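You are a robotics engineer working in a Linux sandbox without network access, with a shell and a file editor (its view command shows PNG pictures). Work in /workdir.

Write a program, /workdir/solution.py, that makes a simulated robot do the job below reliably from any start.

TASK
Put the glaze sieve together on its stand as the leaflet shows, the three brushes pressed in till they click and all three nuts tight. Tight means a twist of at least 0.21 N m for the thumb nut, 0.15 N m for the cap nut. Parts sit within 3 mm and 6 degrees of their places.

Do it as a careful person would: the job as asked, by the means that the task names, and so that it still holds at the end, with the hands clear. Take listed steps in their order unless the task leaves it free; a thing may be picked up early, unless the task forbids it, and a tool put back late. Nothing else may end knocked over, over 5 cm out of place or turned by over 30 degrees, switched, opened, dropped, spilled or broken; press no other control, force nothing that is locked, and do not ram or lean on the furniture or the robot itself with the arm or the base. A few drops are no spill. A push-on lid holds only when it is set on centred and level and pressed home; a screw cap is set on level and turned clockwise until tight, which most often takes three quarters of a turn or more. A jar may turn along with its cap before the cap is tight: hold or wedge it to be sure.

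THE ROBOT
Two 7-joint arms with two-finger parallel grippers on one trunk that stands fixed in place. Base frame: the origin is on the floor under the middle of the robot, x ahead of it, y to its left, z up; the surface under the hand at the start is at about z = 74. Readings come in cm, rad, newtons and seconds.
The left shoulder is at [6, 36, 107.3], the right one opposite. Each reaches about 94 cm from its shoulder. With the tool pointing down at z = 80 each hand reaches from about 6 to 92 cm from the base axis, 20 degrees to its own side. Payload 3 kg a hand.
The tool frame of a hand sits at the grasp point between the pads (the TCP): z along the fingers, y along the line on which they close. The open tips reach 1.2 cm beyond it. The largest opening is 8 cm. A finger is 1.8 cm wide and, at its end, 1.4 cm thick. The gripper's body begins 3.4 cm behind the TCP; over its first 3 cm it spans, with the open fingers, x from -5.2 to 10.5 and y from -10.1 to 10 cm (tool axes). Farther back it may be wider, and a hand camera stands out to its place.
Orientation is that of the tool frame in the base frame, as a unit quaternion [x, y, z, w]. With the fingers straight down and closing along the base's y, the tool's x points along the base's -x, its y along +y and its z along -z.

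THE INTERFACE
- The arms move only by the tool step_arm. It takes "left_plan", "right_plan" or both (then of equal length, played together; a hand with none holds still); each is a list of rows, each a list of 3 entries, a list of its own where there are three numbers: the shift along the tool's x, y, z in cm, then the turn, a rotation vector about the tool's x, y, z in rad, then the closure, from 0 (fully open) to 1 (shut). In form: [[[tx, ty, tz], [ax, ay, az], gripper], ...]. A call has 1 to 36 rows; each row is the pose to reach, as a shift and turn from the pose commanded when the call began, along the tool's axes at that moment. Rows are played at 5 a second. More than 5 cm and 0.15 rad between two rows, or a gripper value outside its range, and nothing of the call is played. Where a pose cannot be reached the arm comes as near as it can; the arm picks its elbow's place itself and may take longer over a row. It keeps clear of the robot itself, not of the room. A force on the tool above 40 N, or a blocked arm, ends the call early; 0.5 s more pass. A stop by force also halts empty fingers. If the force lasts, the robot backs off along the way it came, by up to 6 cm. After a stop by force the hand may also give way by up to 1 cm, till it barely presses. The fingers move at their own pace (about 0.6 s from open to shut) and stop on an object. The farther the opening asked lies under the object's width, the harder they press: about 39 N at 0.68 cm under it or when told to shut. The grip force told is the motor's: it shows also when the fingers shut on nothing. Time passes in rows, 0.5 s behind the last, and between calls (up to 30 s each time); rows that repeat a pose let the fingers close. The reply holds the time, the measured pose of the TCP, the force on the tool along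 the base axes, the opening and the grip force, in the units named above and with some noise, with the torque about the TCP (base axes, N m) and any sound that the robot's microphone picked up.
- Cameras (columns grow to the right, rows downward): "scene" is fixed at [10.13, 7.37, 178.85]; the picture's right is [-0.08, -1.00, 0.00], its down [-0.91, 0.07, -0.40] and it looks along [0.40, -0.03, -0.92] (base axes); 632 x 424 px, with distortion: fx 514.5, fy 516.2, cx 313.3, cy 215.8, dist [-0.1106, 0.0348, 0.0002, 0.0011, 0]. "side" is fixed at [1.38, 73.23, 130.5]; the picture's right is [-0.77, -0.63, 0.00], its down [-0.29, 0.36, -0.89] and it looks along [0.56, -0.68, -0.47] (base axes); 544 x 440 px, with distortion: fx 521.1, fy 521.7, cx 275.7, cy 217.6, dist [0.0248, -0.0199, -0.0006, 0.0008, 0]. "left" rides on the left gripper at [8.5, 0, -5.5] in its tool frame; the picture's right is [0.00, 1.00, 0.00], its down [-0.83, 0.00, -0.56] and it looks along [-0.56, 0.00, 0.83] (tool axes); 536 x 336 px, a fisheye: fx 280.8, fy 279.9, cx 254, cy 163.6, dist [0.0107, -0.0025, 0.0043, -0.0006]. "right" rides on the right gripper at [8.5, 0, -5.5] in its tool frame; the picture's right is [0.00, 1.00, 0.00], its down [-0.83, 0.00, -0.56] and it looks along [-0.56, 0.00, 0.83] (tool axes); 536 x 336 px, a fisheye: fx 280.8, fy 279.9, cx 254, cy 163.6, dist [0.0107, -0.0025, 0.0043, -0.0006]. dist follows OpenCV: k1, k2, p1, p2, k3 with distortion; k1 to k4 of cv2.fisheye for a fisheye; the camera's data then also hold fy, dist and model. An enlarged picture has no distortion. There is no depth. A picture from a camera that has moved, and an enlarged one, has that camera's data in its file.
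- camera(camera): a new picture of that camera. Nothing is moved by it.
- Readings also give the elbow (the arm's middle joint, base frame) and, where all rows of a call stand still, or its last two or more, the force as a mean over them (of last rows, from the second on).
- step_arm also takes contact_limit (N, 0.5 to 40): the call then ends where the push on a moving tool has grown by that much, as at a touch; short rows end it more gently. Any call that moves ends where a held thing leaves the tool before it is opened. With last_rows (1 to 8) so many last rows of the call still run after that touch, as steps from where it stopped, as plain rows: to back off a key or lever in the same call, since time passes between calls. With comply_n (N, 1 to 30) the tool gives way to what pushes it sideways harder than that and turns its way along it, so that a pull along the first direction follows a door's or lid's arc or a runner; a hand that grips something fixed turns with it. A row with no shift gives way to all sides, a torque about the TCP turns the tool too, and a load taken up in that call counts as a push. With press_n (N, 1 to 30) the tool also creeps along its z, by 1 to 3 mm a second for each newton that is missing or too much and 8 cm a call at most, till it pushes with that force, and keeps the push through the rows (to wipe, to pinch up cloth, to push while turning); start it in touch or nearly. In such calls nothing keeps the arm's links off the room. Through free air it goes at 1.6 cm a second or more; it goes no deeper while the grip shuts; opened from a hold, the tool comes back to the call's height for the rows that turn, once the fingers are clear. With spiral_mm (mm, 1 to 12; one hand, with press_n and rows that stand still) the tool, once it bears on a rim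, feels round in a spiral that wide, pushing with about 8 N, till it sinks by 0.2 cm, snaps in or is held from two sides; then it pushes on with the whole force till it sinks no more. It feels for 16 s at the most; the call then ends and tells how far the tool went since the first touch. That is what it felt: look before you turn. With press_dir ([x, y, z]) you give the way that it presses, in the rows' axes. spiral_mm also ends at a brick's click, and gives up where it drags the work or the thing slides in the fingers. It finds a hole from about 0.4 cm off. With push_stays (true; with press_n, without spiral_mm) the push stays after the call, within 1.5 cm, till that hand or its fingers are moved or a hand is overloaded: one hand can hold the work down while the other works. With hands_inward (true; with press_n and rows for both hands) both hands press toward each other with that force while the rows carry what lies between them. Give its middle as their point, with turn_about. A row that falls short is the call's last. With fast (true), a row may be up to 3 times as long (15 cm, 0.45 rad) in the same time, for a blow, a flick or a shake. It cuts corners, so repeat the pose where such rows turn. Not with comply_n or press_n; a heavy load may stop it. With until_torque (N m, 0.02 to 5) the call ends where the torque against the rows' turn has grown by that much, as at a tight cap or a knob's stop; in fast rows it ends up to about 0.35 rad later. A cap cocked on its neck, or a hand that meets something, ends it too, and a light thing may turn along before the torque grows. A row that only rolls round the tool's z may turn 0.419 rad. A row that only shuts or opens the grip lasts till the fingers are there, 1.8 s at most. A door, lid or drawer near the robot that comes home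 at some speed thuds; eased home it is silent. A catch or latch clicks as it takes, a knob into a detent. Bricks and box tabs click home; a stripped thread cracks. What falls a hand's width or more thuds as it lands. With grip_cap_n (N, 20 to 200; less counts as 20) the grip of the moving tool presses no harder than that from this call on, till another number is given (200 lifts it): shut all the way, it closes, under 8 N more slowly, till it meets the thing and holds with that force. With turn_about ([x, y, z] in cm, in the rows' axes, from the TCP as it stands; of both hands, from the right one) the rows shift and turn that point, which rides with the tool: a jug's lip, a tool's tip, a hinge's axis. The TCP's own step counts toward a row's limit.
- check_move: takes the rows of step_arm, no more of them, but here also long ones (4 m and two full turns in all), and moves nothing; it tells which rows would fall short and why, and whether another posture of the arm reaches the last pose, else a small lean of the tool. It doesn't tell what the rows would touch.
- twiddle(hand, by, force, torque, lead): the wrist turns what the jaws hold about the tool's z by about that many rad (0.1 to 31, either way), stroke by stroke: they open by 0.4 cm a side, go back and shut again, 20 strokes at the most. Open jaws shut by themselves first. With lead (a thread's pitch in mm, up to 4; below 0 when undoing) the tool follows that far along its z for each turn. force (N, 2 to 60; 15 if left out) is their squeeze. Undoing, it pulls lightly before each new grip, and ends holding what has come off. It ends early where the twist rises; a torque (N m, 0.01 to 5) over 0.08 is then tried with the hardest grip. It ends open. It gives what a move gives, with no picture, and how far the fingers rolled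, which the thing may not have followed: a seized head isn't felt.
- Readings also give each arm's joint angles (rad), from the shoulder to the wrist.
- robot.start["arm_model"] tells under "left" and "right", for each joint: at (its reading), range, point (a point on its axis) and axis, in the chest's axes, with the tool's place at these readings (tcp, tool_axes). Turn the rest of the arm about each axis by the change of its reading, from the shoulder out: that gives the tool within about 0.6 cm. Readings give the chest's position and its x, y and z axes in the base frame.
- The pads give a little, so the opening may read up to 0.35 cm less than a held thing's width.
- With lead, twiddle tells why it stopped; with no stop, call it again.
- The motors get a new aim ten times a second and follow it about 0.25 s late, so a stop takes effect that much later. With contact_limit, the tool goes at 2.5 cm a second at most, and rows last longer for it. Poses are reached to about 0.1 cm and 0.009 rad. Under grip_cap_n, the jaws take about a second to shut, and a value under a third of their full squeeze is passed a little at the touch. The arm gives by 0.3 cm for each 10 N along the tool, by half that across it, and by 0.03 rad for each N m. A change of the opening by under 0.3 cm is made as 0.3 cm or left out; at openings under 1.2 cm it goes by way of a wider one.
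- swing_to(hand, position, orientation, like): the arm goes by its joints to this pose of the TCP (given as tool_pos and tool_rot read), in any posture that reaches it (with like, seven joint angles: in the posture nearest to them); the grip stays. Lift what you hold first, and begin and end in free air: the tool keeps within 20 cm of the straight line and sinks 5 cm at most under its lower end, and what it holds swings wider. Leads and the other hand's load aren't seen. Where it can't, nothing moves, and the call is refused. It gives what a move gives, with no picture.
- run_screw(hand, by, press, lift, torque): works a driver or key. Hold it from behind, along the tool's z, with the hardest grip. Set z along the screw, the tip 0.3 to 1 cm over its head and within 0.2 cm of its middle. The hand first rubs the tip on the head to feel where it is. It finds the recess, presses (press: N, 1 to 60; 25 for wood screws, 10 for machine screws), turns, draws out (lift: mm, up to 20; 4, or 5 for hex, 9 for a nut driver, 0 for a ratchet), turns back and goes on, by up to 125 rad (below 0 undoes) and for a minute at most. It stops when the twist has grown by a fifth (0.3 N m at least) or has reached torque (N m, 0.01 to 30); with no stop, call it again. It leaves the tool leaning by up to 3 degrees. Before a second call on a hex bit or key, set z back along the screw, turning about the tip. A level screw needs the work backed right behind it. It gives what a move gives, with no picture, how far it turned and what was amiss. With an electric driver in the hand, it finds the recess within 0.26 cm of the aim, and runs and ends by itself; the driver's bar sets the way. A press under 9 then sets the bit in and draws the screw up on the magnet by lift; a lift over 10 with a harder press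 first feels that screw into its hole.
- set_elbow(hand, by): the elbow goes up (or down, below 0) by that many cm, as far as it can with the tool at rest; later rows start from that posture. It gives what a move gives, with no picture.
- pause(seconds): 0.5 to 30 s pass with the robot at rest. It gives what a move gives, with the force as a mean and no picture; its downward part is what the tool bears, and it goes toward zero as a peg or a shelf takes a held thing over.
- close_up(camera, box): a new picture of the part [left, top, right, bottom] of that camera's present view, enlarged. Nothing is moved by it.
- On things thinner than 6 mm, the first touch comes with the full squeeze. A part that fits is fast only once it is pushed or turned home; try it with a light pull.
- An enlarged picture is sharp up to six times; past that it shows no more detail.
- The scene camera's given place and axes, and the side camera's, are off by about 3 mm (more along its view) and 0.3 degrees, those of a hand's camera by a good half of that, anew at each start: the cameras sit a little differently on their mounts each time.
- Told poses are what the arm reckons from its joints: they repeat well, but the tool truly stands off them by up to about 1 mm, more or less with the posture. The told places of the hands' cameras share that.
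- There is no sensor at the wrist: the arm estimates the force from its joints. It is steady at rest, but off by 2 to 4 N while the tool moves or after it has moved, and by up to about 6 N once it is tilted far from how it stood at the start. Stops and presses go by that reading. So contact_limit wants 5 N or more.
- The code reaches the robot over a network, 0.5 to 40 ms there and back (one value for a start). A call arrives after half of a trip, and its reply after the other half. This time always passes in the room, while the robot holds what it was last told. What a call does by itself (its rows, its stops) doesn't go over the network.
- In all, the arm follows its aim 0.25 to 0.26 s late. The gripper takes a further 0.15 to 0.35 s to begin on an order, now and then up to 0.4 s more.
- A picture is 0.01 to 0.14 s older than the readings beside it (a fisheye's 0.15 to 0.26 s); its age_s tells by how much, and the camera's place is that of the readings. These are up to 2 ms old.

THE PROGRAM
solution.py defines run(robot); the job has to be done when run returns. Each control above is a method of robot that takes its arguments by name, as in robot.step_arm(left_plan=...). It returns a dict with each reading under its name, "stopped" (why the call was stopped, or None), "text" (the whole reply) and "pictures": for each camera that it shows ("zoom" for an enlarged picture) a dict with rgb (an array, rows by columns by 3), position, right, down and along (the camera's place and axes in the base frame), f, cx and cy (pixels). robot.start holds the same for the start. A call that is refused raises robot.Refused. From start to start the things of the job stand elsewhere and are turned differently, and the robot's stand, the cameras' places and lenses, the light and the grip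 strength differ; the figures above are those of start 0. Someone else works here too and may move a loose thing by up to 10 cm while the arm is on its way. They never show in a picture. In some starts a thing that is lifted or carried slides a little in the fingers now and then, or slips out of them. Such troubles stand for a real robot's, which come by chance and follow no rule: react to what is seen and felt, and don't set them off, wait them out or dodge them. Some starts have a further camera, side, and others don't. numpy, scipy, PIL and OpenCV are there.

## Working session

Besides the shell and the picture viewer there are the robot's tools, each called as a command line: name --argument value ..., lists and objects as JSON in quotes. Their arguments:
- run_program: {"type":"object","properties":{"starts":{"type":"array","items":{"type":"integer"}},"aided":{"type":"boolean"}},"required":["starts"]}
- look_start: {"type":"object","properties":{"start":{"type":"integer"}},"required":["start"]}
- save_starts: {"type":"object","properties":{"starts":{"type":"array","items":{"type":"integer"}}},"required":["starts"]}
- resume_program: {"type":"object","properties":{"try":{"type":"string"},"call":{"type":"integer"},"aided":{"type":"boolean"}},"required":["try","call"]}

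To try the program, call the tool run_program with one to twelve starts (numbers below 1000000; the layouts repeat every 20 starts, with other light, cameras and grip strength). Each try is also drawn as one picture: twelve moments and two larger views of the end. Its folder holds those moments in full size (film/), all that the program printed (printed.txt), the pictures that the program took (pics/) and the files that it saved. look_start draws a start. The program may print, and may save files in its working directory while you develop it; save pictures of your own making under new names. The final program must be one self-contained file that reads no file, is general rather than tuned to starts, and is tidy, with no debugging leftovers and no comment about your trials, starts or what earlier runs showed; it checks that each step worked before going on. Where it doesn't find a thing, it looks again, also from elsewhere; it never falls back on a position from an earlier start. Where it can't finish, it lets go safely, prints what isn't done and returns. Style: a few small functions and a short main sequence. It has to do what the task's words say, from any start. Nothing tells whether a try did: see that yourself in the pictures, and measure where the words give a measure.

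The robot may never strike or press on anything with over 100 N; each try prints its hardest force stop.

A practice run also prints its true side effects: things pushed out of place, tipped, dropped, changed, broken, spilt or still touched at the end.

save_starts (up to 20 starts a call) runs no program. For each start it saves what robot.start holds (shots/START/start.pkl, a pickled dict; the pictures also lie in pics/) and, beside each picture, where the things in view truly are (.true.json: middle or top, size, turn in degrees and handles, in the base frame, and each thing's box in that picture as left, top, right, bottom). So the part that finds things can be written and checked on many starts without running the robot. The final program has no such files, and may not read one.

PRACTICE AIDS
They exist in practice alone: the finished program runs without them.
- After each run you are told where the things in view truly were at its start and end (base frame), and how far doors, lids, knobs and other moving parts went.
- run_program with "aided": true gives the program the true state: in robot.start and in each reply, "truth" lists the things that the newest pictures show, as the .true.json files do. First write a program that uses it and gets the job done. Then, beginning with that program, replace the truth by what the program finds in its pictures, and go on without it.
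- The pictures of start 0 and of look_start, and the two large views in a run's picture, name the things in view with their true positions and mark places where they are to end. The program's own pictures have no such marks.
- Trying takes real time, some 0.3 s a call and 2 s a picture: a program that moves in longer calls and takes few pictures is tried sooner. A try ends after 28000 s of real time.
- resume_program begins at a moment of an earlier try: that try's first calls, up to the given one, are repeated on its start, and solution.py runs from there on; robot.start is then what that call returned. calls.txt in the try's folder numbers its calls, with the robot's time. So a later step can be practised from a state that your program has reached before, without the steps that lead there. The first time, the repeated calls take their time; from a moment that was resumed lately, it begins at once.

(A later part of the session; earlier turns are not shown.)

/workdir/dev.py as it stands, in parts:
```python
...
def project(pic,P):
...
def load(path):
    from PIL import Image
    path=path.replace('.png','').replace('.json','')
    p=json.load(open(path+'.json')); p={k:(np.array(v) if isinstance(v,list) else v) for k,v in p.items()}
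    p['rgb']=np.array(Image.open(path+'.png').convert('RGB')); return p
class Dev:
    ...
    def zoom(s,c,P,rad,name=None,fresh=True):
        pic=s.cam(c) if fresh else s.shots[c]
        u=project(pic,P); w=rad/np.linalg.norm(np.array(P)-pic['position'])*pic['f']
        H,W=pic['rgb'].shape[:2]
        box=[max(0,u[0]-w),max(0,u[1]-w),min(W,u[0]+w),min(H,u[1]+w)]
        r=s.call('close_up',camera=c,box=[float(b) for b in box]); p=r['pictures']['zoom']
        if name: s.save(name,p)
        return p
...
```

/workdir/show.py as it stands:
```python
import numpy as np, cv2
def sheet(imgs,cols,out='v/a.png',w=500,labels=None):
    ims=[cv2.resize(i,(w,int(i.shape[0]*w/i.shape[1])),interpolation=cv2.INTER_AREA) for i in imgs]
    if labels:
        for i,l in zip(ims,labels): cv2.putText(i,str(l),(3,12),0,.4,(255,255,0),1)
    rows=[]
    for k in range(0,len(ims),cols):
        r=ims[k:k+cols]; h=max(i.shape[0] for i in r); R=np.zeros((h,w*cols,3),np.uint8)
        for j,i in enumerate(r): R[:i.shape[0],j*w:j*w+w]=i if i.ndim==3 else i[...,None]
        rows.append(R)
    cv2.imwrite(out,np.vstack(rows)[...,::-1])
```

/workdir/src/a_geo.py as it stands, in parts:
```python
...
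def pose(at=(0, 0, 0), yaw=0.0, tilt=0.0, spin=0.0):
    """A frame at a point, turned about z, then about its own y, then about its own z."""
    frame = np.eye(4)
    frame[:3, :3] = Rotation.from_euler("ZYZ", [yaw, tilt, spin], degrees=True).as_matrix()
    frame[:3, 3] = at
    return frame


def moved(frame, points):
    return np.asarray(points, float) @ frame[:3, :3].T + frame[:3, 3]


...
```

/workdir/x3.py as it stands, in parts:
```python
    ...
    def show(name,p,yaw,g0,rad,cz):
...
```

View /workdir/v/a.png

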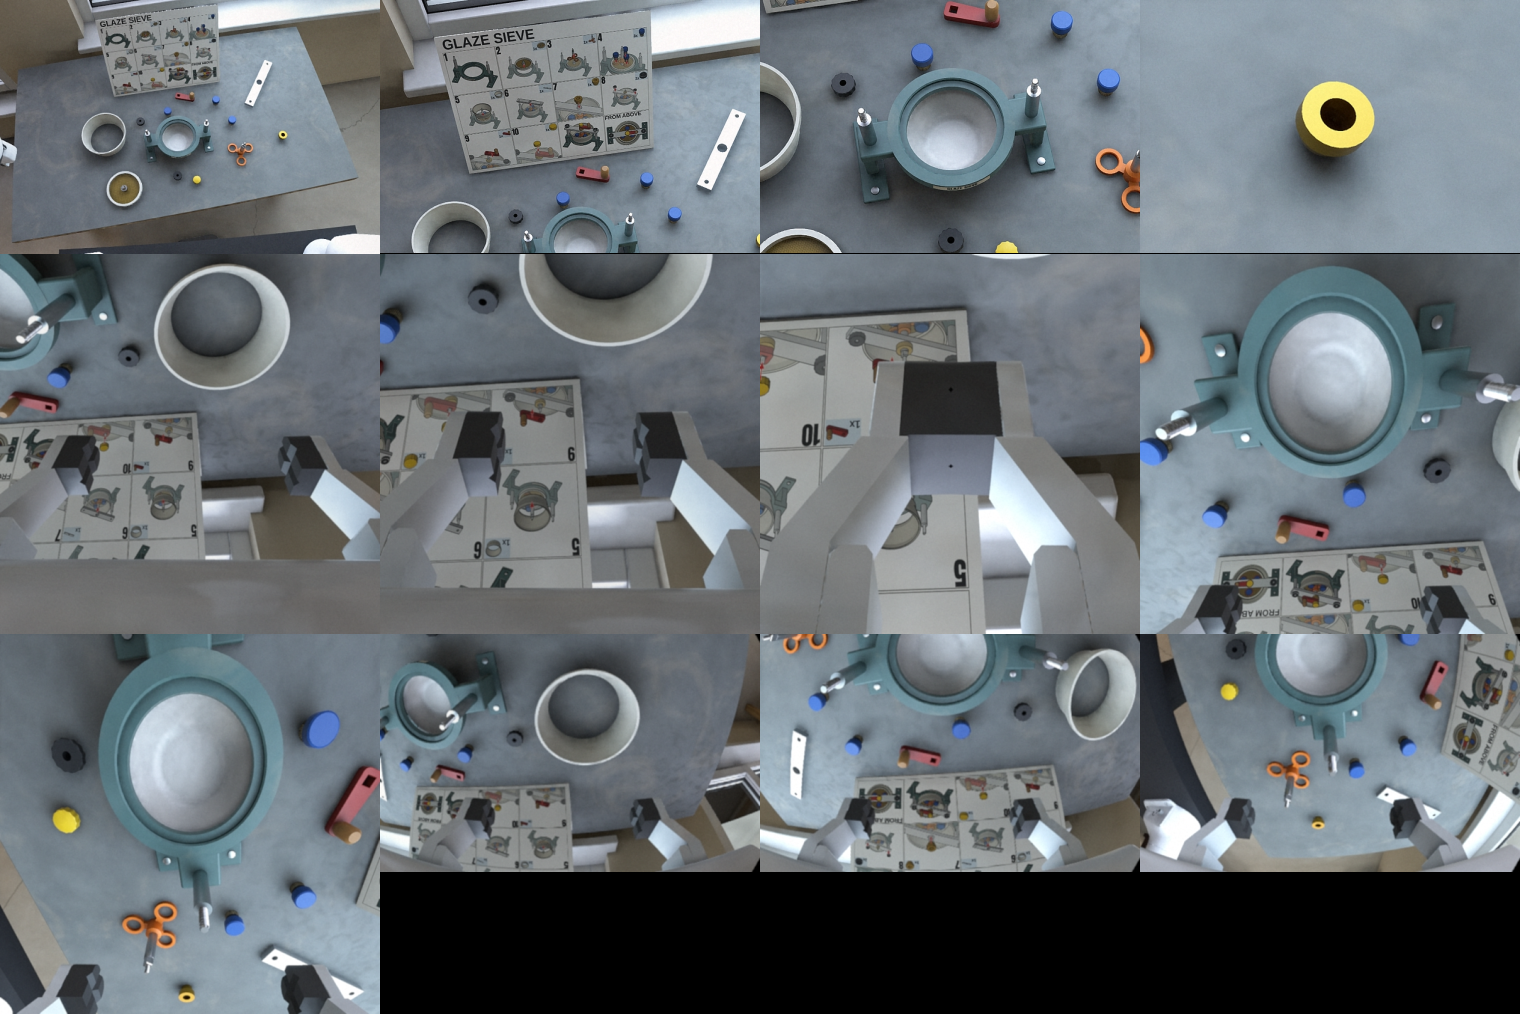

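run_program --starts '[1,3,4,5,6,8,9,13,15,18]' --aided true

```text
start 1: the program ran to its end; ended at 43 s after 53 calls; force stops 0; side effects: none; picture: runs/019_start1/film.png
truly, at the start (base frame, cm): mesh screen middle [41.5, 29.8, 75.8], turned 82.0 degrees; brush rotor middle [60.8, -11.9, 78.9], turned 157.0 degrees; sieve hopper middle [60.6, 36.4, 77.0], turned -115.0 degrees; sieve bridge middle [75.3, -15.0, 74.6], turned -74.0 degrees; brass bush middle [73.9, 3.0, 75.1], turned -21.0 degrees; sieve crank middle [71.0, 15.5, 76.3], turned 81.0 degrees; sieve brush middle [46.9, -15.7, 75.7], turned 107.0 degrees; sieve brush middle [41.6, 14.5, 75.7], turned 77.0 degrees; sieve brush middle [59.2, -22.8, 75.7], turned 106.0 degrees; thumb nut middle [36.6, 6.5, 74.7], turned -140.0 degrees; thumb nut middle [45.3, -22.7, 74.7], turned 30.0 degrees; cap nut middle [47.0, 17.4, 74.9], turned 130.0 degrees; catch bowl middle [56.2, 7.2, 76.3], turned 7.0 degrees
truly, at the end (base frame, cm): mesh screen middle [41.5, 29.8, 75.8], turned 82.0 degrees; brush rotor middle [60.8, -11.9, 78.9], turned 157.0 degrees; sieve hopper middle [60.6, 36.4, 77.0], turned -115.0 degrees; sieve bridge middle [75.3, -15.0, 74.6], turned -74.0 degrees; brass bush middle [73.9, 3.0, 75.1], turned -21.0 degrees; sieve crank middle [71.0, 15.5, 76.3], turned 81.0 degrees; sieve brush middle [46.9, -15.7, 75.7], turned 107.0 degrees; sieve brush middle [41.6, 14.5, 75.7], turned 77.0 degrees; sieve brush middle [59.2, -22.8, 75.7], turned 106.0 degrees; thumb nut middle [36.6, 6.5, 74.7], turned -140.0 degrees; thumb nut middle [45.3, -22.7, 74.7], turned 30.0 degrees; cap nut middle [47.0, 17.4, 74.9], turned 130.0 degrees

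start 3: the program ran to its end; ended at 43 s after 53 calls; force stops 0; side effects: none; picture: runs/019_start3/film.png
truly, at the start (base frame, cm): mesh screen middle [47.4, 21.7, 75.8], turned 177.0 degrees; brush rotor middle [35.3, -29.8, 78.9], turned -66.0 degrees; sieve hopper middle [64.8, 14.8, 77.0], turned -106.0 degrees; sieve bridge middle [49.6, -39.6, 74.6], turned -92.0 degrees; brass bush middle [41.5, -41.8, 75.1], turned 61.0 degrees; sieve crank middle [62.7, -19.7, 76.3], turned 52.0 degrees; sieve brush middle [41.9, -3.9, 75.7], turned 15.0 degrees; sieve brush middle [37.0, -8.4, 75.7], turned 79.0 degrees; sieve brush middle [58.7, -32.1, 75.7], turned -149.0 degrees; thumb nut middle [67.0, -10.0, 74.7], turned 107.0 degrees; thumb nut middle [43.2, 4.7, 74.7], turned 90.0 degrees; cap nut middle [31.8, -0.1, 74.9], turned -104.0 degrees; catch bowl middle [52.6, -5.3, 76.3], turned -6.0 degrees; leaflet middle [84.6, -10.3, 87.3], turned -95.0 degrees
truly, at the end (base frame, cm): mesh screen middle [47.4, 21.7, 75.8], turned 177.0 degrees; brush rotor middle [35.3, -29.8, 78.9], turned -66.0 degrees; sieve hopper middle [64.8, 14.8, 77.0], turned -106.0 degrees; sieve bridge middle [49.6, -39.6, 74.6], turned -92.0 degrees; brass bush middle [41.5, -41.8, 75.1], turned 61.0 degrees; sieve crank middle [62.7, -19.7, 76.3], turned 52.0 degrees; sieve brush middle [41.9, -3.9, 75.7], turned 15.0 degrees; sieve brush middle [37.0, -8.4, 75.7], turned 79.0 degrees; sieve brush middle [58.7, -32.1, 75.7], turned -149.0 degrees; thumb nut middle [67.0, -10.0, 74.7], turned 107.0 degrees; thumb nut middle [43.2, 4.7, 74.7], turned 90.0 degrees; cap nut middle [31.8, -0.1, 74.9], turned -104.0 degrees

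start 4: the program ran to its end; ended at 46 s after 53 calls; force stops 0; side effects: none; picture: runs/019_start4/film.png
truly, at the start (base frame, cm): mesh screen middle [63.2, 14.9, 75.8], turned 180.0 degrees; brush rotor middle [61.3, -38.4, 78.9], turned -45.0 degrees; sieve hopper middle [79.4, 4.9, 77.0], turned -104.0 degrees; sieve bridge middle [73.9, -40.4, 74.6], turned -87.0 degrees; brass bush middle [45.7, -51.1, 75.1], turned 153.0 degrees; sieve crank middle [46.7, -5.9, 76.3], turned -96.0 degrees; sieve brush middle [45.2, -22.5, 75.7], turned 6.0 degrees; sieve brush middle [53.1, -21.2, 75.7], turned 98.0 degrees; sieve brush middle [79.1, -23.8, 75.7], turned 178.0 degrees; thumb nut middle [74.0, -22.1, 74.7], turned -140.0 degrees; thumb nut middle [81.6, -8.1, 74.7], turned -87.0 degrees; cap nut middle [49.0, 12.1, 74.9], turned -9.0 degrees; catch bowl middle [63.8, -13.4, 76.3], turned -12.0 degrees
truly, at the end (base frame, cm): mesh screen middle [63.2, 14.9, 75.8], turned 180.0 degrees; brush rotor middle [61.3, -38.4, 78.9], turned -45.0 degrees; sieve hopper middle [79.4, 4.9, 77.0], turned -104.0 degrees; sieve bridge middle [73.9, -40.4, 74.6], turned -87.0 degrees; brass bush middle [45.7, -51.1, 75.1], turned 153.0 degrees; sieve crank middle [46.7, -5.9, 76.3], turned -96.0 degrees; sieve brush middle [45.2, -22.5, 75.7], turned 6.0 degrees; sieve brush middle [53.1, -21.2, 75.7], turned 98.0 degrees; sieve brush middle [79.1, -23.8, 75.7], turned 178.0 degrees; thumb nut middle [74.0, -22.1, 74.7], turned -140.0 degrees; thumb nut middle [81.6, -8.1, 74.7], turned -87.0 degrees; cap nut middle [49.0, 12.1, 74.9], turned -9.0 degrees

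start 5: the program ran to its end; ended at 44 s after 53 calls; force stops 0; side effects: none; picture: runs/019_start5/film.png
truly, at the start (base frame, cm): mesh screen middle [51.7, 46.2, 75.8], turned -114.0 degrees; brush rotor middle [55.0, -12.0, 78.9], turned -59.0 degrees; sieve hopper middle [72.7, 34.9, 77.0], turned 111.0 degrees; sieve bridge middle [70.8, -29.8, 74.6], turned 143.0 degrees; brass bush middle [54.2, -22.2, 75.1], turned 115.0 degrees; sieve crank middle [78.2, 10.4, 76.3], turned 97.0 degrees; sieve brush middle [58.6, -2.2, 75.7], turned -8.0 degrees; sieve brush middle [48.2, 8.5, 75.7], turned -162.0 degrees; sieve brush middle [76.4, 1.7, 75.7], turned 42.0 degrees; thumb nut middle [53.6, 24.4, 74.7], turned -163.0 degrees; thumb nut middle [48.0, 25.4, 74.7], turned 31.0 degrees; cap nut middle [82.3, -8.3, 74.9], turned -55.0 degrees; catch bowl middle [66.7, 12.1, 76.3], turned 2.0 degrees
truly, at the end (base frame, cm): mesh screen middle [51.7, 46.2, 75.8], turned -114.0 degrees; brush rotor middle [55.0, -12.0, 78.9], turned -59.0 degrees; sieve hopper middle [72.7, 34.9, 77.0], turned 111.0 degrees; sieve bridge middle [70.8, -29.8, 74.6], turned 143.0 degrees; brass bush middle [54.2, -22.2, 75.1], turned 115.0 degrees; sieve crank middle [78.2, 10.4, 76.3], turned 97.0 degrees; sieve brush middle [58.6, -2.2, 75.7], turned -8.0 degrees; sieve brush middle [48.2, 8.5, 75.7], turned -162.0 degrees; sieve brush middle [76.4, 1.7, 75.7], turned 42.0 degrees; thumb nut middle [53.6, 24.4, 74.7], turned -163.0 degrees; thumb nut middle [48.0, 25.4, 74.7], turned 31.0 degrees; cap nut middle [82.3, -8.3, 74.9], turned -55.0 degrees

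start 6: the program ran to its end; ended at 45 s after 53 calls; force stops 0; side effects: none; picture: runs/019_start6/film.png
truly, at the start (base frame, cm): mesh screen middle [53.6, 22.3, 75.8], turned 107.0 degrees; brush rotor middle [45.3, -23.6, 78.9], turned 113.0 degrees; sieve hopper middle [86.7, 28.8, 77.0], turned 65.0 degrees; sieve bridge middle [64.4, -22.8, 74.6], turned -29.0 degrees; brass bush middle [71.0, -36.6, 75.1], turned 55.0 degrees; sieve crank middle [53.1, 5.7, 76.3], turned -177.0 degrees; sieve brush middle [76.4, 8.4, 75.7], turned -4.0 degrees; sieve brush middle [53.8, -3.5, 75.7], turned -127.0 degrees; sieve brush middle [75.8, -5.6, 75.7], turned 41.0 degrees; thumb nut middle [56.2, -12.1, 74.7], turned 48.0 degrees; thumb nut middle [71.0, 29.9, 74.7], turned -105.0 degrees; cap nut middle [76.1, 13.3, 74.9], turned -59.0 degrees; catch bowl middle [65.3, 4.1, 76.3], turned -7.0 degrees
truly, at the end (base frame, cm): mesh screen middle [53.6, 22.3, 75.8], turned 107.0 degrees; brush rotor middle [45.3, -23.6, 78.9], turned 113.0 degrees; sieve hopper middle [86.7, 28.8, 77.0], turned 65.0 degrees; sieve bridge middle [64.4, -22.8, 74.6], turned -29.0 degrees; brass bush middle [71.0, -36.6, 75.1], turned 55.0 degrees; sieve crank middle [53.1, 5.7, 76.3], turned -177.0 degrees; sieve brush middle [76.4, 8.4, 75.7], turned -4.0 degrees; sieve brush middle [53.8, -3.5, 75.7], turned -127.0 degrees; sieve brush middle [75.8, -5.6, 75.7], turned 41.0 degrees; thumb nut middle [56.2, -12.1, 74.7], turned 48.0 degrees; thumb nut middle [71.0, 29.9, 74.7], turned -105.0 degrees; cap nut middle [76.1, 13.3, 74.9], turned -59.0 degrees

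start 8: the program ran to its end; ended at 46 s after 53 calls; force stops 0; side effects: none; picture: runs/019_start8/film.png
truly, at the start (base frame, cm): mesh screen middle [51.3, 29.7, 75.8], turned -103.0 degrees; brush rotor middle [41.6, -1.3, 78.9], turned 176.0 degrees; sieve hopper middle [71.9, 38.7, 77.0], turned -93.0 degrees; sieve bridge middle [69.8, -19.4, 74.6], turned -39.0 degrees; brass bush middle [53.9, -23.3, 75.1], turned -133.0 degrees; sieve crank middle [72.4, 23.0, 76.3], turned 38.0 degrees; sieve brush middle [38.4, -23.4, 75.7], turned 7.0 degrees; sieve brush middle [49.0, 10.4, 75.7], turned -4.0 degrees; sieve brush middle [46.1, -17.8, 75.7], turned -127.0 degrees; thumb nut middle [62.3, -1.8, 74.7], turned 70.0 degrees; thumb nut middle [44.6, 20.2, 74.7], turned 159.0 degrees; cap nut middle [49.3, 16.9, 74.9], turned 105.0 degrees; catch bowl middle [60.7, 13.2, 76.3], turned -13.0 degrees
truly, at the end (base frame, cm): mesh screen middle [51.3, 29.7, 75.8], turned -103.0 degrees; brush rotor middle [41.6, -1.3, 78.9], turned 176.0 degrees; sieve hopper middle [71.9, 38.7, 77.0], turned -93.0 degrees; sieve bridge middle [69.8, -19.4, 74.6], turned -39.0 degrees; brass bush middle [53.9, -23.3, 75.1], turned -133.0 degrees; sieve crank middle [72.4, 23.0, 76.3], turned 38.0 degrees; sieve brush middle [38.4, -23.4, 75.7], turned 7.0 degrees; sieve brush middle [49.0, 10.4, 75.7], turned -4.0 degrees; sieve brush middle [46.1, -17.8, 75.7], turned -127.0 degrees; thumb nut middle [62.3, -1.8, 74.7], turned 70.0 degrees; thumb nut middle [44.6, 20.2, 74.7], turned 159.0 degrees; cap nut middle [49.3, 16.9, 74.9], turned 105.0 degrees

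start 9: the program ran to its end; ended at 44 s after 53 calls; force stops 0; side effects: none; picture: runs/019_start9/film.png
truly, at the start (base frame, cm): mesh screen middle [48.3, 28.8, 75.8], turned 98.0 degrees; brush rotor middle [44.7, -12.8, 78.9], turned -4.0 degrees; sieve hopper middle [68.2, 31.4, 77.0], turned 92.0 degrees; sieve bridge middle [71.6, -24.9, 74.6], turned -97.0 degrees; brass bush middle [59.7, -25.3, 75.1], turned 77.0 degrees; sieve crank middle [85.7, -24.2, 76.3], turned -160.0 degrees; sieve brush middle [42.1, -24.2, 75.7], turned -106.0 degrees; sieve brush middle [53.0, -33.9, 75.7], turned 165.0 degrees; sieve brush middle [73.2, -4.3, 75.7], turned -53.0 degrees; thumb nut middle [48.2, 9.9, 74.7], turned -39.0 degrees; thumb nut middle [55.0, -13.6, 74.7], turned 105.0 degrees; cap nut middle [45.5, 5.2, 74.9], turned -3.0 degrees; catch bowl middle [63.1, 4.3, 76.3], turned -5.0 degrees
truly, at the end (base frame, cm): mesh screen middle [48.3, 28.8, 75.8], turned 98.0 degrees; brush rotor middle [44.7, -12.8, 78.9], turned -4.0 degrees; sieve hopper middle [68.2, 31.4, 77.0], turned 92.0 degrees; sieve bridge middle [71.6, -24.9, 74.6], turned -97.0 degrees; brass bush middle [59.7, -25.3, 75.1], turned 77.0 degrees; sieve crank middle [85.7, -24.2, 76.3], turned -160.0 degrees; sieve brush middle [42.1, -24.2, 75.7], turned -106.0 degrees; sieve brush middle [53.0, -33.9, 75.7], turned 165.0 degrees; sieve brush middle [73.2, -4.3, 75.7], turned -53.0 degrees; thumb nut middle [48.2, 9.9, 74.7], turned -39.0 degrees; thumb nut middle [55.0, -13.6, 74.7], turned 105.0 degrees; cap nut middle [45.5, 5.2, 74.9], turned -3.0 degrees

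start 13: the program ran to its end; ended at 45 s after 53 calls; force stops 0; side effects: none; picture: runs/019_start13/film.png
truly, at the start (base frame, cm): mesh screen middle [53.6, 24.1, 75.8], turned -114.0 degrees; brush rotor middle [51.1, -13.3, 78.9], turned 104.0 degrees; sieve hopper middle [79.5, 24.3, 77.0], turned -5.0 degrees; sieve bridge middle [76.3, -20.1, 74.6], turned -120.0 degrees; brass bush middle [53.3, -31.4, 75.1], turned -118.0 degrees; sieve crank middle [78.0, -5.4, 76.3], turned 170.0 degrees; sieve brush middle [61.8, -18.1, 75.7], turned -107.0 degrees; sieve brush middle [46.1, -23.8, 75.7], turned -24.0 degrees; sieve brush middle [43.3, -34.7, 75.7], turned 22.0 degrees; thumb nut middle [56.9, 7.1, 74.7], turned 165.0 degrees; thumb nut middle [67.0, 26.8, 74.7], turned 158.0 degrees; cap nut middle [44.9, -1.8, 74.9], turned 134.0 degrees; catch bowl middle [66.1, 0.9, 76.3], turned -10.0 degrees
truly, at the end (base frame, cm): mesh screen middle [53.6, 24.1, 75.8], turned -114.0 degrees; brush rotor middle [51.1, -13.3, 78.9], turned 104.0 degrees; sieve hopper middle [79.5, 24.3, 77.0], turned -5.0 degrees; sieve bridge middle [76.3, -20.1, 74.6], turned -120.0 degrees; brass bush middle [53.3, -31.4, 75.1], turned -118.0 degrees; sieve crank middle [78.0, -5.4, 76.3], turned 170.0 degrees; sieve brush middle [61.8, -18.1, 75.7], turned -107.0 degrees; sieve brush middle [46.1, -23.8, 75.7], turned -24.0 degrees; sieve brush middle [43.3, -34.7, 75.7], turned 22.0 degrees; thumb nut middle [56.9, 7.1, 74.7], turned 165.0 degrees; thumb nut middle [67.0, 26.8, 74.7], turned 158.0 degrees; cap nut middle [44.9, -1.8, 74.9], turned 134.0 degrees

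start 15: the program ran to its end; ended at 43 s after 53 calls; force stops 0; side effects: none; picture: runs/019_start15/film.png
truly, at the start (base frame, cm): mesh screen middle [43.0, 28.6, 75.8], turned 159.0 degrees; brush rotor middle [38.4, -10.7, 78.9], turned 177.0 degrees; sieve hopper middle [63.3, 36.3, 77.0], turned 163.0 degrees; sieve bridge middle [60.8, -28.5, 74.6], turned 97.0 degrees; brass bush middle [26.4, -10.5, 75.1], turned 21.0 degrees; sieve crank middle [36.6, -32.2, 76.3], turned -66.0 degrees; sieve brush middle [59.8, 10.4, 75.7], turned 178.0 degrees; sieve brush middle [38.1, -18.3, 75.7], turned 76.0 degrees; sieve brush middle [52.9, -34.8, 75.7], turned 75.0 degrees; thumb nut middle [67.1, 6.7, 74.7], turned -101.0 degrees; thumb nut middle [61.3, -7.0, 74.7], turned 1.0 degrees; cap nut middle [39.6, 5.2, 74.9], turned -119.0 degrees; catch bowl middle [51.8, -0.1, 76.3], turned -4.0 degrees; leaflet middle [82.2, -10.6, 87.3], turned -100.0 degrees
truly, at the end (base frame, cm): mesh screen middle [43.0, 28.6, 75.8], turned 159.0 degrees; brush rotor middle [38.4, -10.7, 78.9], turned 177.0 degrees; sieve hopper middle [63.3, 36.3, 77.0], turned 163.0 degrees; sieve bridge middle [60.8, -28.5, 74.6], turned 97.0 degrees; brass bush middle [26.4, -10.5, 75.1], turned 21.0 degrees; sieve crank middle [36.6, -32.2, 76.3], turned -66.0 degrees; sieve brush middle [59.8, 10.4, 75.7], turned 178.0 degrees; sieve brush middle [38.1, -18.3, 75.7], turned 76.0 degrees; sieve brush middle [52.9, -34.8, 75.7], turned 75.0 degrees; thumb nut middle [67.1, 6.7, 74.7], turned -101.0 degrees; thumb nut middle [61.3, -7.0, 74.7], turned 1.0 degrees; cap nut middle [39.6, 5.2, 74.9], turned -119.0 degrees

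start 18: the program ran to its end; ended at 45 s after 53 calls; force stops 0; side effects: none; picture: runs/019_start18/film.png
truly, at the start (base frame, cm): mesh screen middle [63.3, 34.3, 75.8], turned 15.0 degrees; brush rotor middle [45.8, -16.2, 78.9], turned -94.0 degrees; sieve hopper middle [88.3, 26.2, 77.0], turned -80.0 degrees; sieve bridge middle [71.1, -35.6, 74.6], turned 92.0 degrees; brass bush middle [77.7, -9.8, 75.1], turned 123.0 degrees; sieve crank middle [81.5, 0.3, 76.3], turned 136.0 degrees; sieve brush middle [59.1, -36.6, 75.7], turned 93.0 degrees; sieve brush middle [48.9, -33.5, 75.7], turned 89.0 degrees; sieve brush middle [58.3, 9.0, 75.7], turned 142.0 degrees; thumb nut middle [52.3, 8.0, 74.7], turned 92.0 degrees; thumb nut middle [77.3, 12.3, 74.7], turned 138.0 degrees; cap nut middle [54.7, 1.2, 74.9], turned 15.0 degrees; catch bowl middle [67.8, 1.1, 76.3], turned -11.0 degrees
truly, at the end (base frame, cm): mesh screen middle [63.3, 34.3, 75.8], turned 15.0 degrees; brush rotor middle [45.8, -16.2, 78.9], turned -94.0 degrees; sieve hopper middle [88.3, 26.2, 77.0], turned -80.0 degrees; sieve bridge middle [71.1, -35.6, 74.6], turned 92.0 degrees; brass bush middle [77.7, -9.8, 75.1], turned 123.0 degrees; sieve crank middle [81.5, 0.3, 76.3], turned 136.0 degrees; sieve brush middle [59.1, -36.6, 75.7], turned 93.0 degrees; sieve brush middle [48.9, -33.5, 75.7], turned 89.0 degrees; sieve brush middle [58.3, 9.0, 75.7], turned 142.0 degrees; thumb nut middle [52.3, 8.0, 74.7], turned 92.0 degrees; thumb nut middle [77.3, 12.3, 74.7], turned 138.0 degrees; cap nut middle [54.7, 1.2, 74.9], turned 15.0 degrees
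```

```bash
cd /workdir && mkdir -p data && for d in runs/018_* runs/019_*; do cp $d/data.pkl data/${d##*start}.pkl; done
python3 - <<'E'
import pickle,glob; from show import *
K=[0,1,3,4,5,6,8,9,13,15,18]
sheet([pickle.load(open(f'data/{k}.pkl','rb'))['scene']['rgb'] for k in K],3,w=500,labels=K)
E
```

```text
(no output)
```

View /workdir/v/a.png

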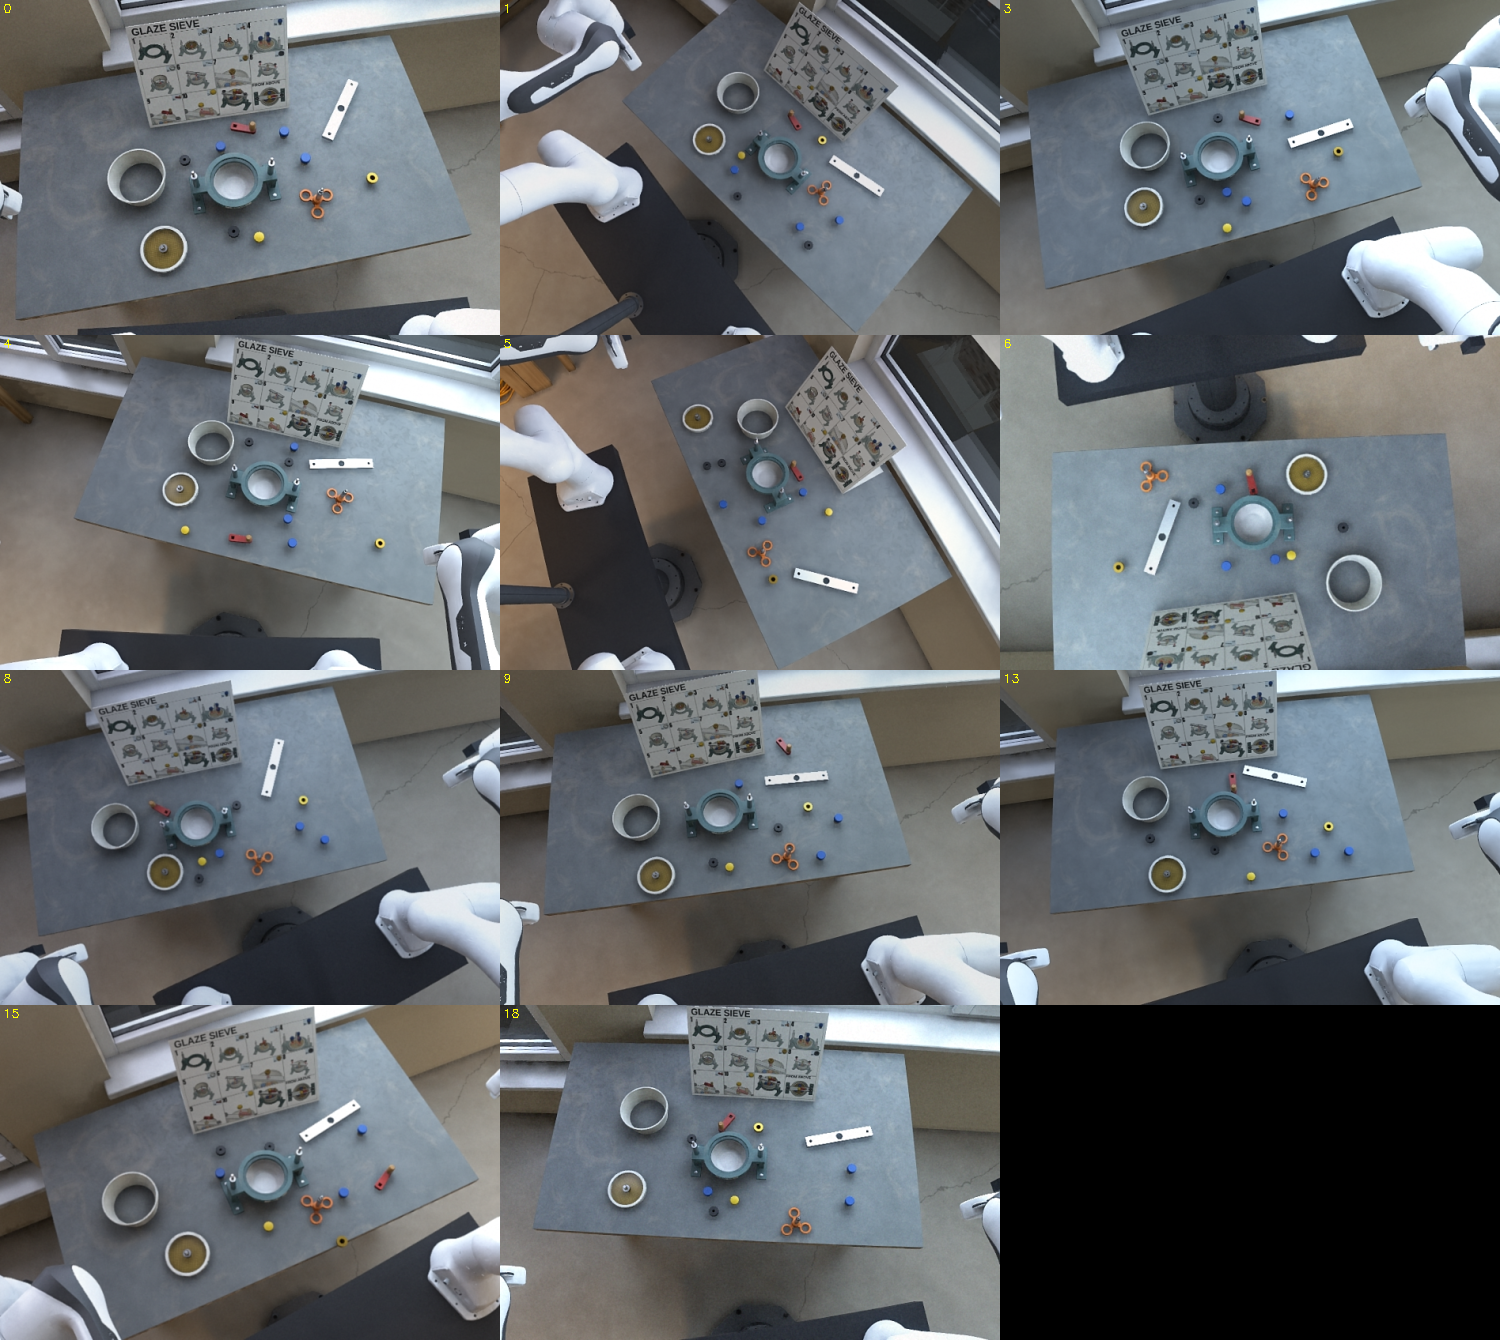

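```bash
cd /workdir && python3 - <<'E'
import pickle,glob; from show import *; from dev import *
exec(open('src/a_geo.py').read())
D=pickle.load(open('data/0.pkl','rb')); p=D['leafzoom']
F=pose((82.9,11.7,74),5)@pose((-9.65,0,0),0,-53.9)
s=20; u,v=np.meshgrid(np.arange(23,-23,-1/s),np.arange(35,-2,-1/s))
uv=project(p,moved(F,np.dstack([v,u,0*u]))).astype(np.float32); im=cv2.remap(p['rgb'],uv[...,0],uv[...,1],1); g=im.mean(2)
from scipy.signal import find_peaks
for ax,co in ((0,u[0]),(1,v[:,0])):
    m=np.percentile(g[130:680] if ax==0 else g[:,60:860],75,axis=ax); print('lines',co[find_peaks(-m,prominence=12)[0]].round(2)); gr=abs(np.gradient(m)); print('edges',co[find_peaks(gr,prominence=3)[0]].round(2))
# colours relative to the table
K=[0,1,3,4,5,6,8,9,13,15,18]; out={}
for k in K:
    D=pickle.load(open(f'data/{k}.pkl','rb'))
    for t,z in list(zip(D['truth'],D['zoom']))+[(dict(name='stand',centre=D['stand'][:2]+[0],foot_top_z=[74,81],yaw=0),D['standzoom'])]:
        n=t['name']; a=np.linspace(0,6.28,40); r,h={'sieve brush':(.4,3.3),'thumb nut':(.8,1.5),'cap nut':(.4,1.8),'brass bush':(1.1,2.2),'mesh screen':(3.3,.4),'sieve crank':(.3,1.2),'sieve bridge':(1.5,1.2),'stand':(6.7,7),'brush rotor':(1.6,.7)}.get(n,(None,0))
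        if r is None: continue
        uv=project(z,np.c_[t['centre'][0]+r*np.cos(a),t['centre'][1]+r*np.sin(a),74+h+0*a]).round().astype(int)
        tab=np.median(z['rgb'].reshape(-1,3),0); c=np.median(z['rgb'][uv[:,1],uv[:,0]],0)/tab
        hsv=cv2.cvtColor(c.astype(np.float32)[None,None],cv2.COLOR_RGB2HSV)[0,0]; out.setdefault(n,[]).append('%d/%.2f/%.1f'%tuple(hsv))
    out.setdefault('table',[]).append(str(tab.astype(int)))
for n in out: print(n,*out[n])
E
```

```text
lines [ 21.2   10.05  -0.2  -10.45]
edges [ 21.1   10.1    9.95  -0.1   -0.3  -10.35 -10.5  -21.8 ]
lines [34.5  30.   26.7  18.1  11.55  9.5   3.9   1.1   0.25]
edges [34.6  34.35 33.85 32.75 30.05 29.9  29.75 26.8  26.6  18.2  17.9   9.85
  9.6   9.4   8.4   4.    3.6   1.2   1.05  0.45  0.2 ]
mesh screen 40/0.55/1.2 40/0.58/1.2 38/0.55/1.1 36/0.40/1.3 41/0.61/1.1 41/0.66/1.1 41/0.57/1.1 39/0.58/1.1 40/0.63/1.1 41/0.54/1.2 34/0.36/1.2
brush rotor 17/0.34/0.8 8/0.33/0.8 18/0.51/0.9 20/0.39/0.8 25/0.56/1.1 29/0.55/1.0 28/0.36/0.9 20/0.67/1.5 35/0.46/1.0 6/0.31/0.8 26/0.35/0.9
sieve bridge 23/0.17/1.7 26/0.17/1.9 21/0.22/1.9 22/0.14/1.7 24/0.19/2.0 30/0.09/1.6 27/0.16/1.7 207/0.10/0.6 24/0.18/1.9 211/0.06/0.6 23/0.20/1.9
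brass bush 44/0.60/1.8 43/0.61/2.3 41/0.70/1.5 42/0.69/1.7 41/0.71/1.2 41/0.71/1.4 49/0.36/1.3 17/0.10/0.7 44/0.65/1.8 55/0.47/0.9 42/0.64/2.3
sieve crank 0/0.46/1.5 359/0.55/1.5 359/0.46/1.5 1/0.60/1.5 0/0.60/1.6 2/0.69/1.5 0/0.58/1.5 359/0.38/1.4 0/0.53/1.7 1/0.63/1.3 0/0.52/1.6
sieve brush 222/0.49/1.6 221/0.46/1.5 220/0.48/1.4 219/0.61/1.5 220/0.63/1.6 219/0.56/1.4 222/0.57/1.6 219/0.60/1.5 220/0.49/1.4 220/0.58/1.5 220/0.54/1.6 221/0.52/1.5 220/0.64/1.5 219/0.68/1.6 220/0.59/1.5 220/0.61/1.4 219/0.66/1.5 219/0.59/1.5 218/0.61/1.4 221/0.60/1.6 218/0.58/1.4 218/0.59/1.4 218/0.53/1.4 220/0.60/1.2 220/0.52/1.4 219/0.60/1.4 218/0.61/1.4 223/0.51/1.5 219/0.60/1.4 219/0.55/1.4 219/0.55/1.4 220/0.60/1.4 222/0.59/1.7
thumb nut 251/0.04/0.7 236/0.07/0.7 237/0.05/0.6 241/0.06/0.6 245/0.04/0.7 254/0.03/0.7 258/0.04/0.7 255/0.06/0.7 245/0.06/0.6 240/0.06/0.5 210/0.06/0.6 238/0.05/0.6 222/0.06/0.7 220/0.07/0.6 6/0.03/0.5 56/0.03/0.5 217/0.06/0.5 227/0.07/0.6 358/0.02/0.4 223/0.05/0.7 232/0.06/0.6 254/0.04/0.6
cap nut 46/0.71/2.0 44/0.75/2.3 45/0.72/2.1 45/0.70/2.0 44/0.61/1.9 45/0.70/2.1 44/0.69/2.5 46/0.78/1.8 45/0.72/2.0 45/0.77/2.0 45/0.68/2.3
stand 183/0.14/1.2 182/0.17/1.2 179/0.16/1.2 180/0.14/1.2 184/0.21/1.1 178/0.21/1.0 179/0.18/1.1 198/0.12/0.9 182/0.17/1.2 184/0.17/1.1 181/0.16/1.1
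table [108 119 128] [ 92 100 110] [105 122 137] [108 120 131] [ 97 105 114] [112 128 141] [ 98 109 122] [100 113 123] [ 97 113 127] [107 116 125] [102 116 129]
```

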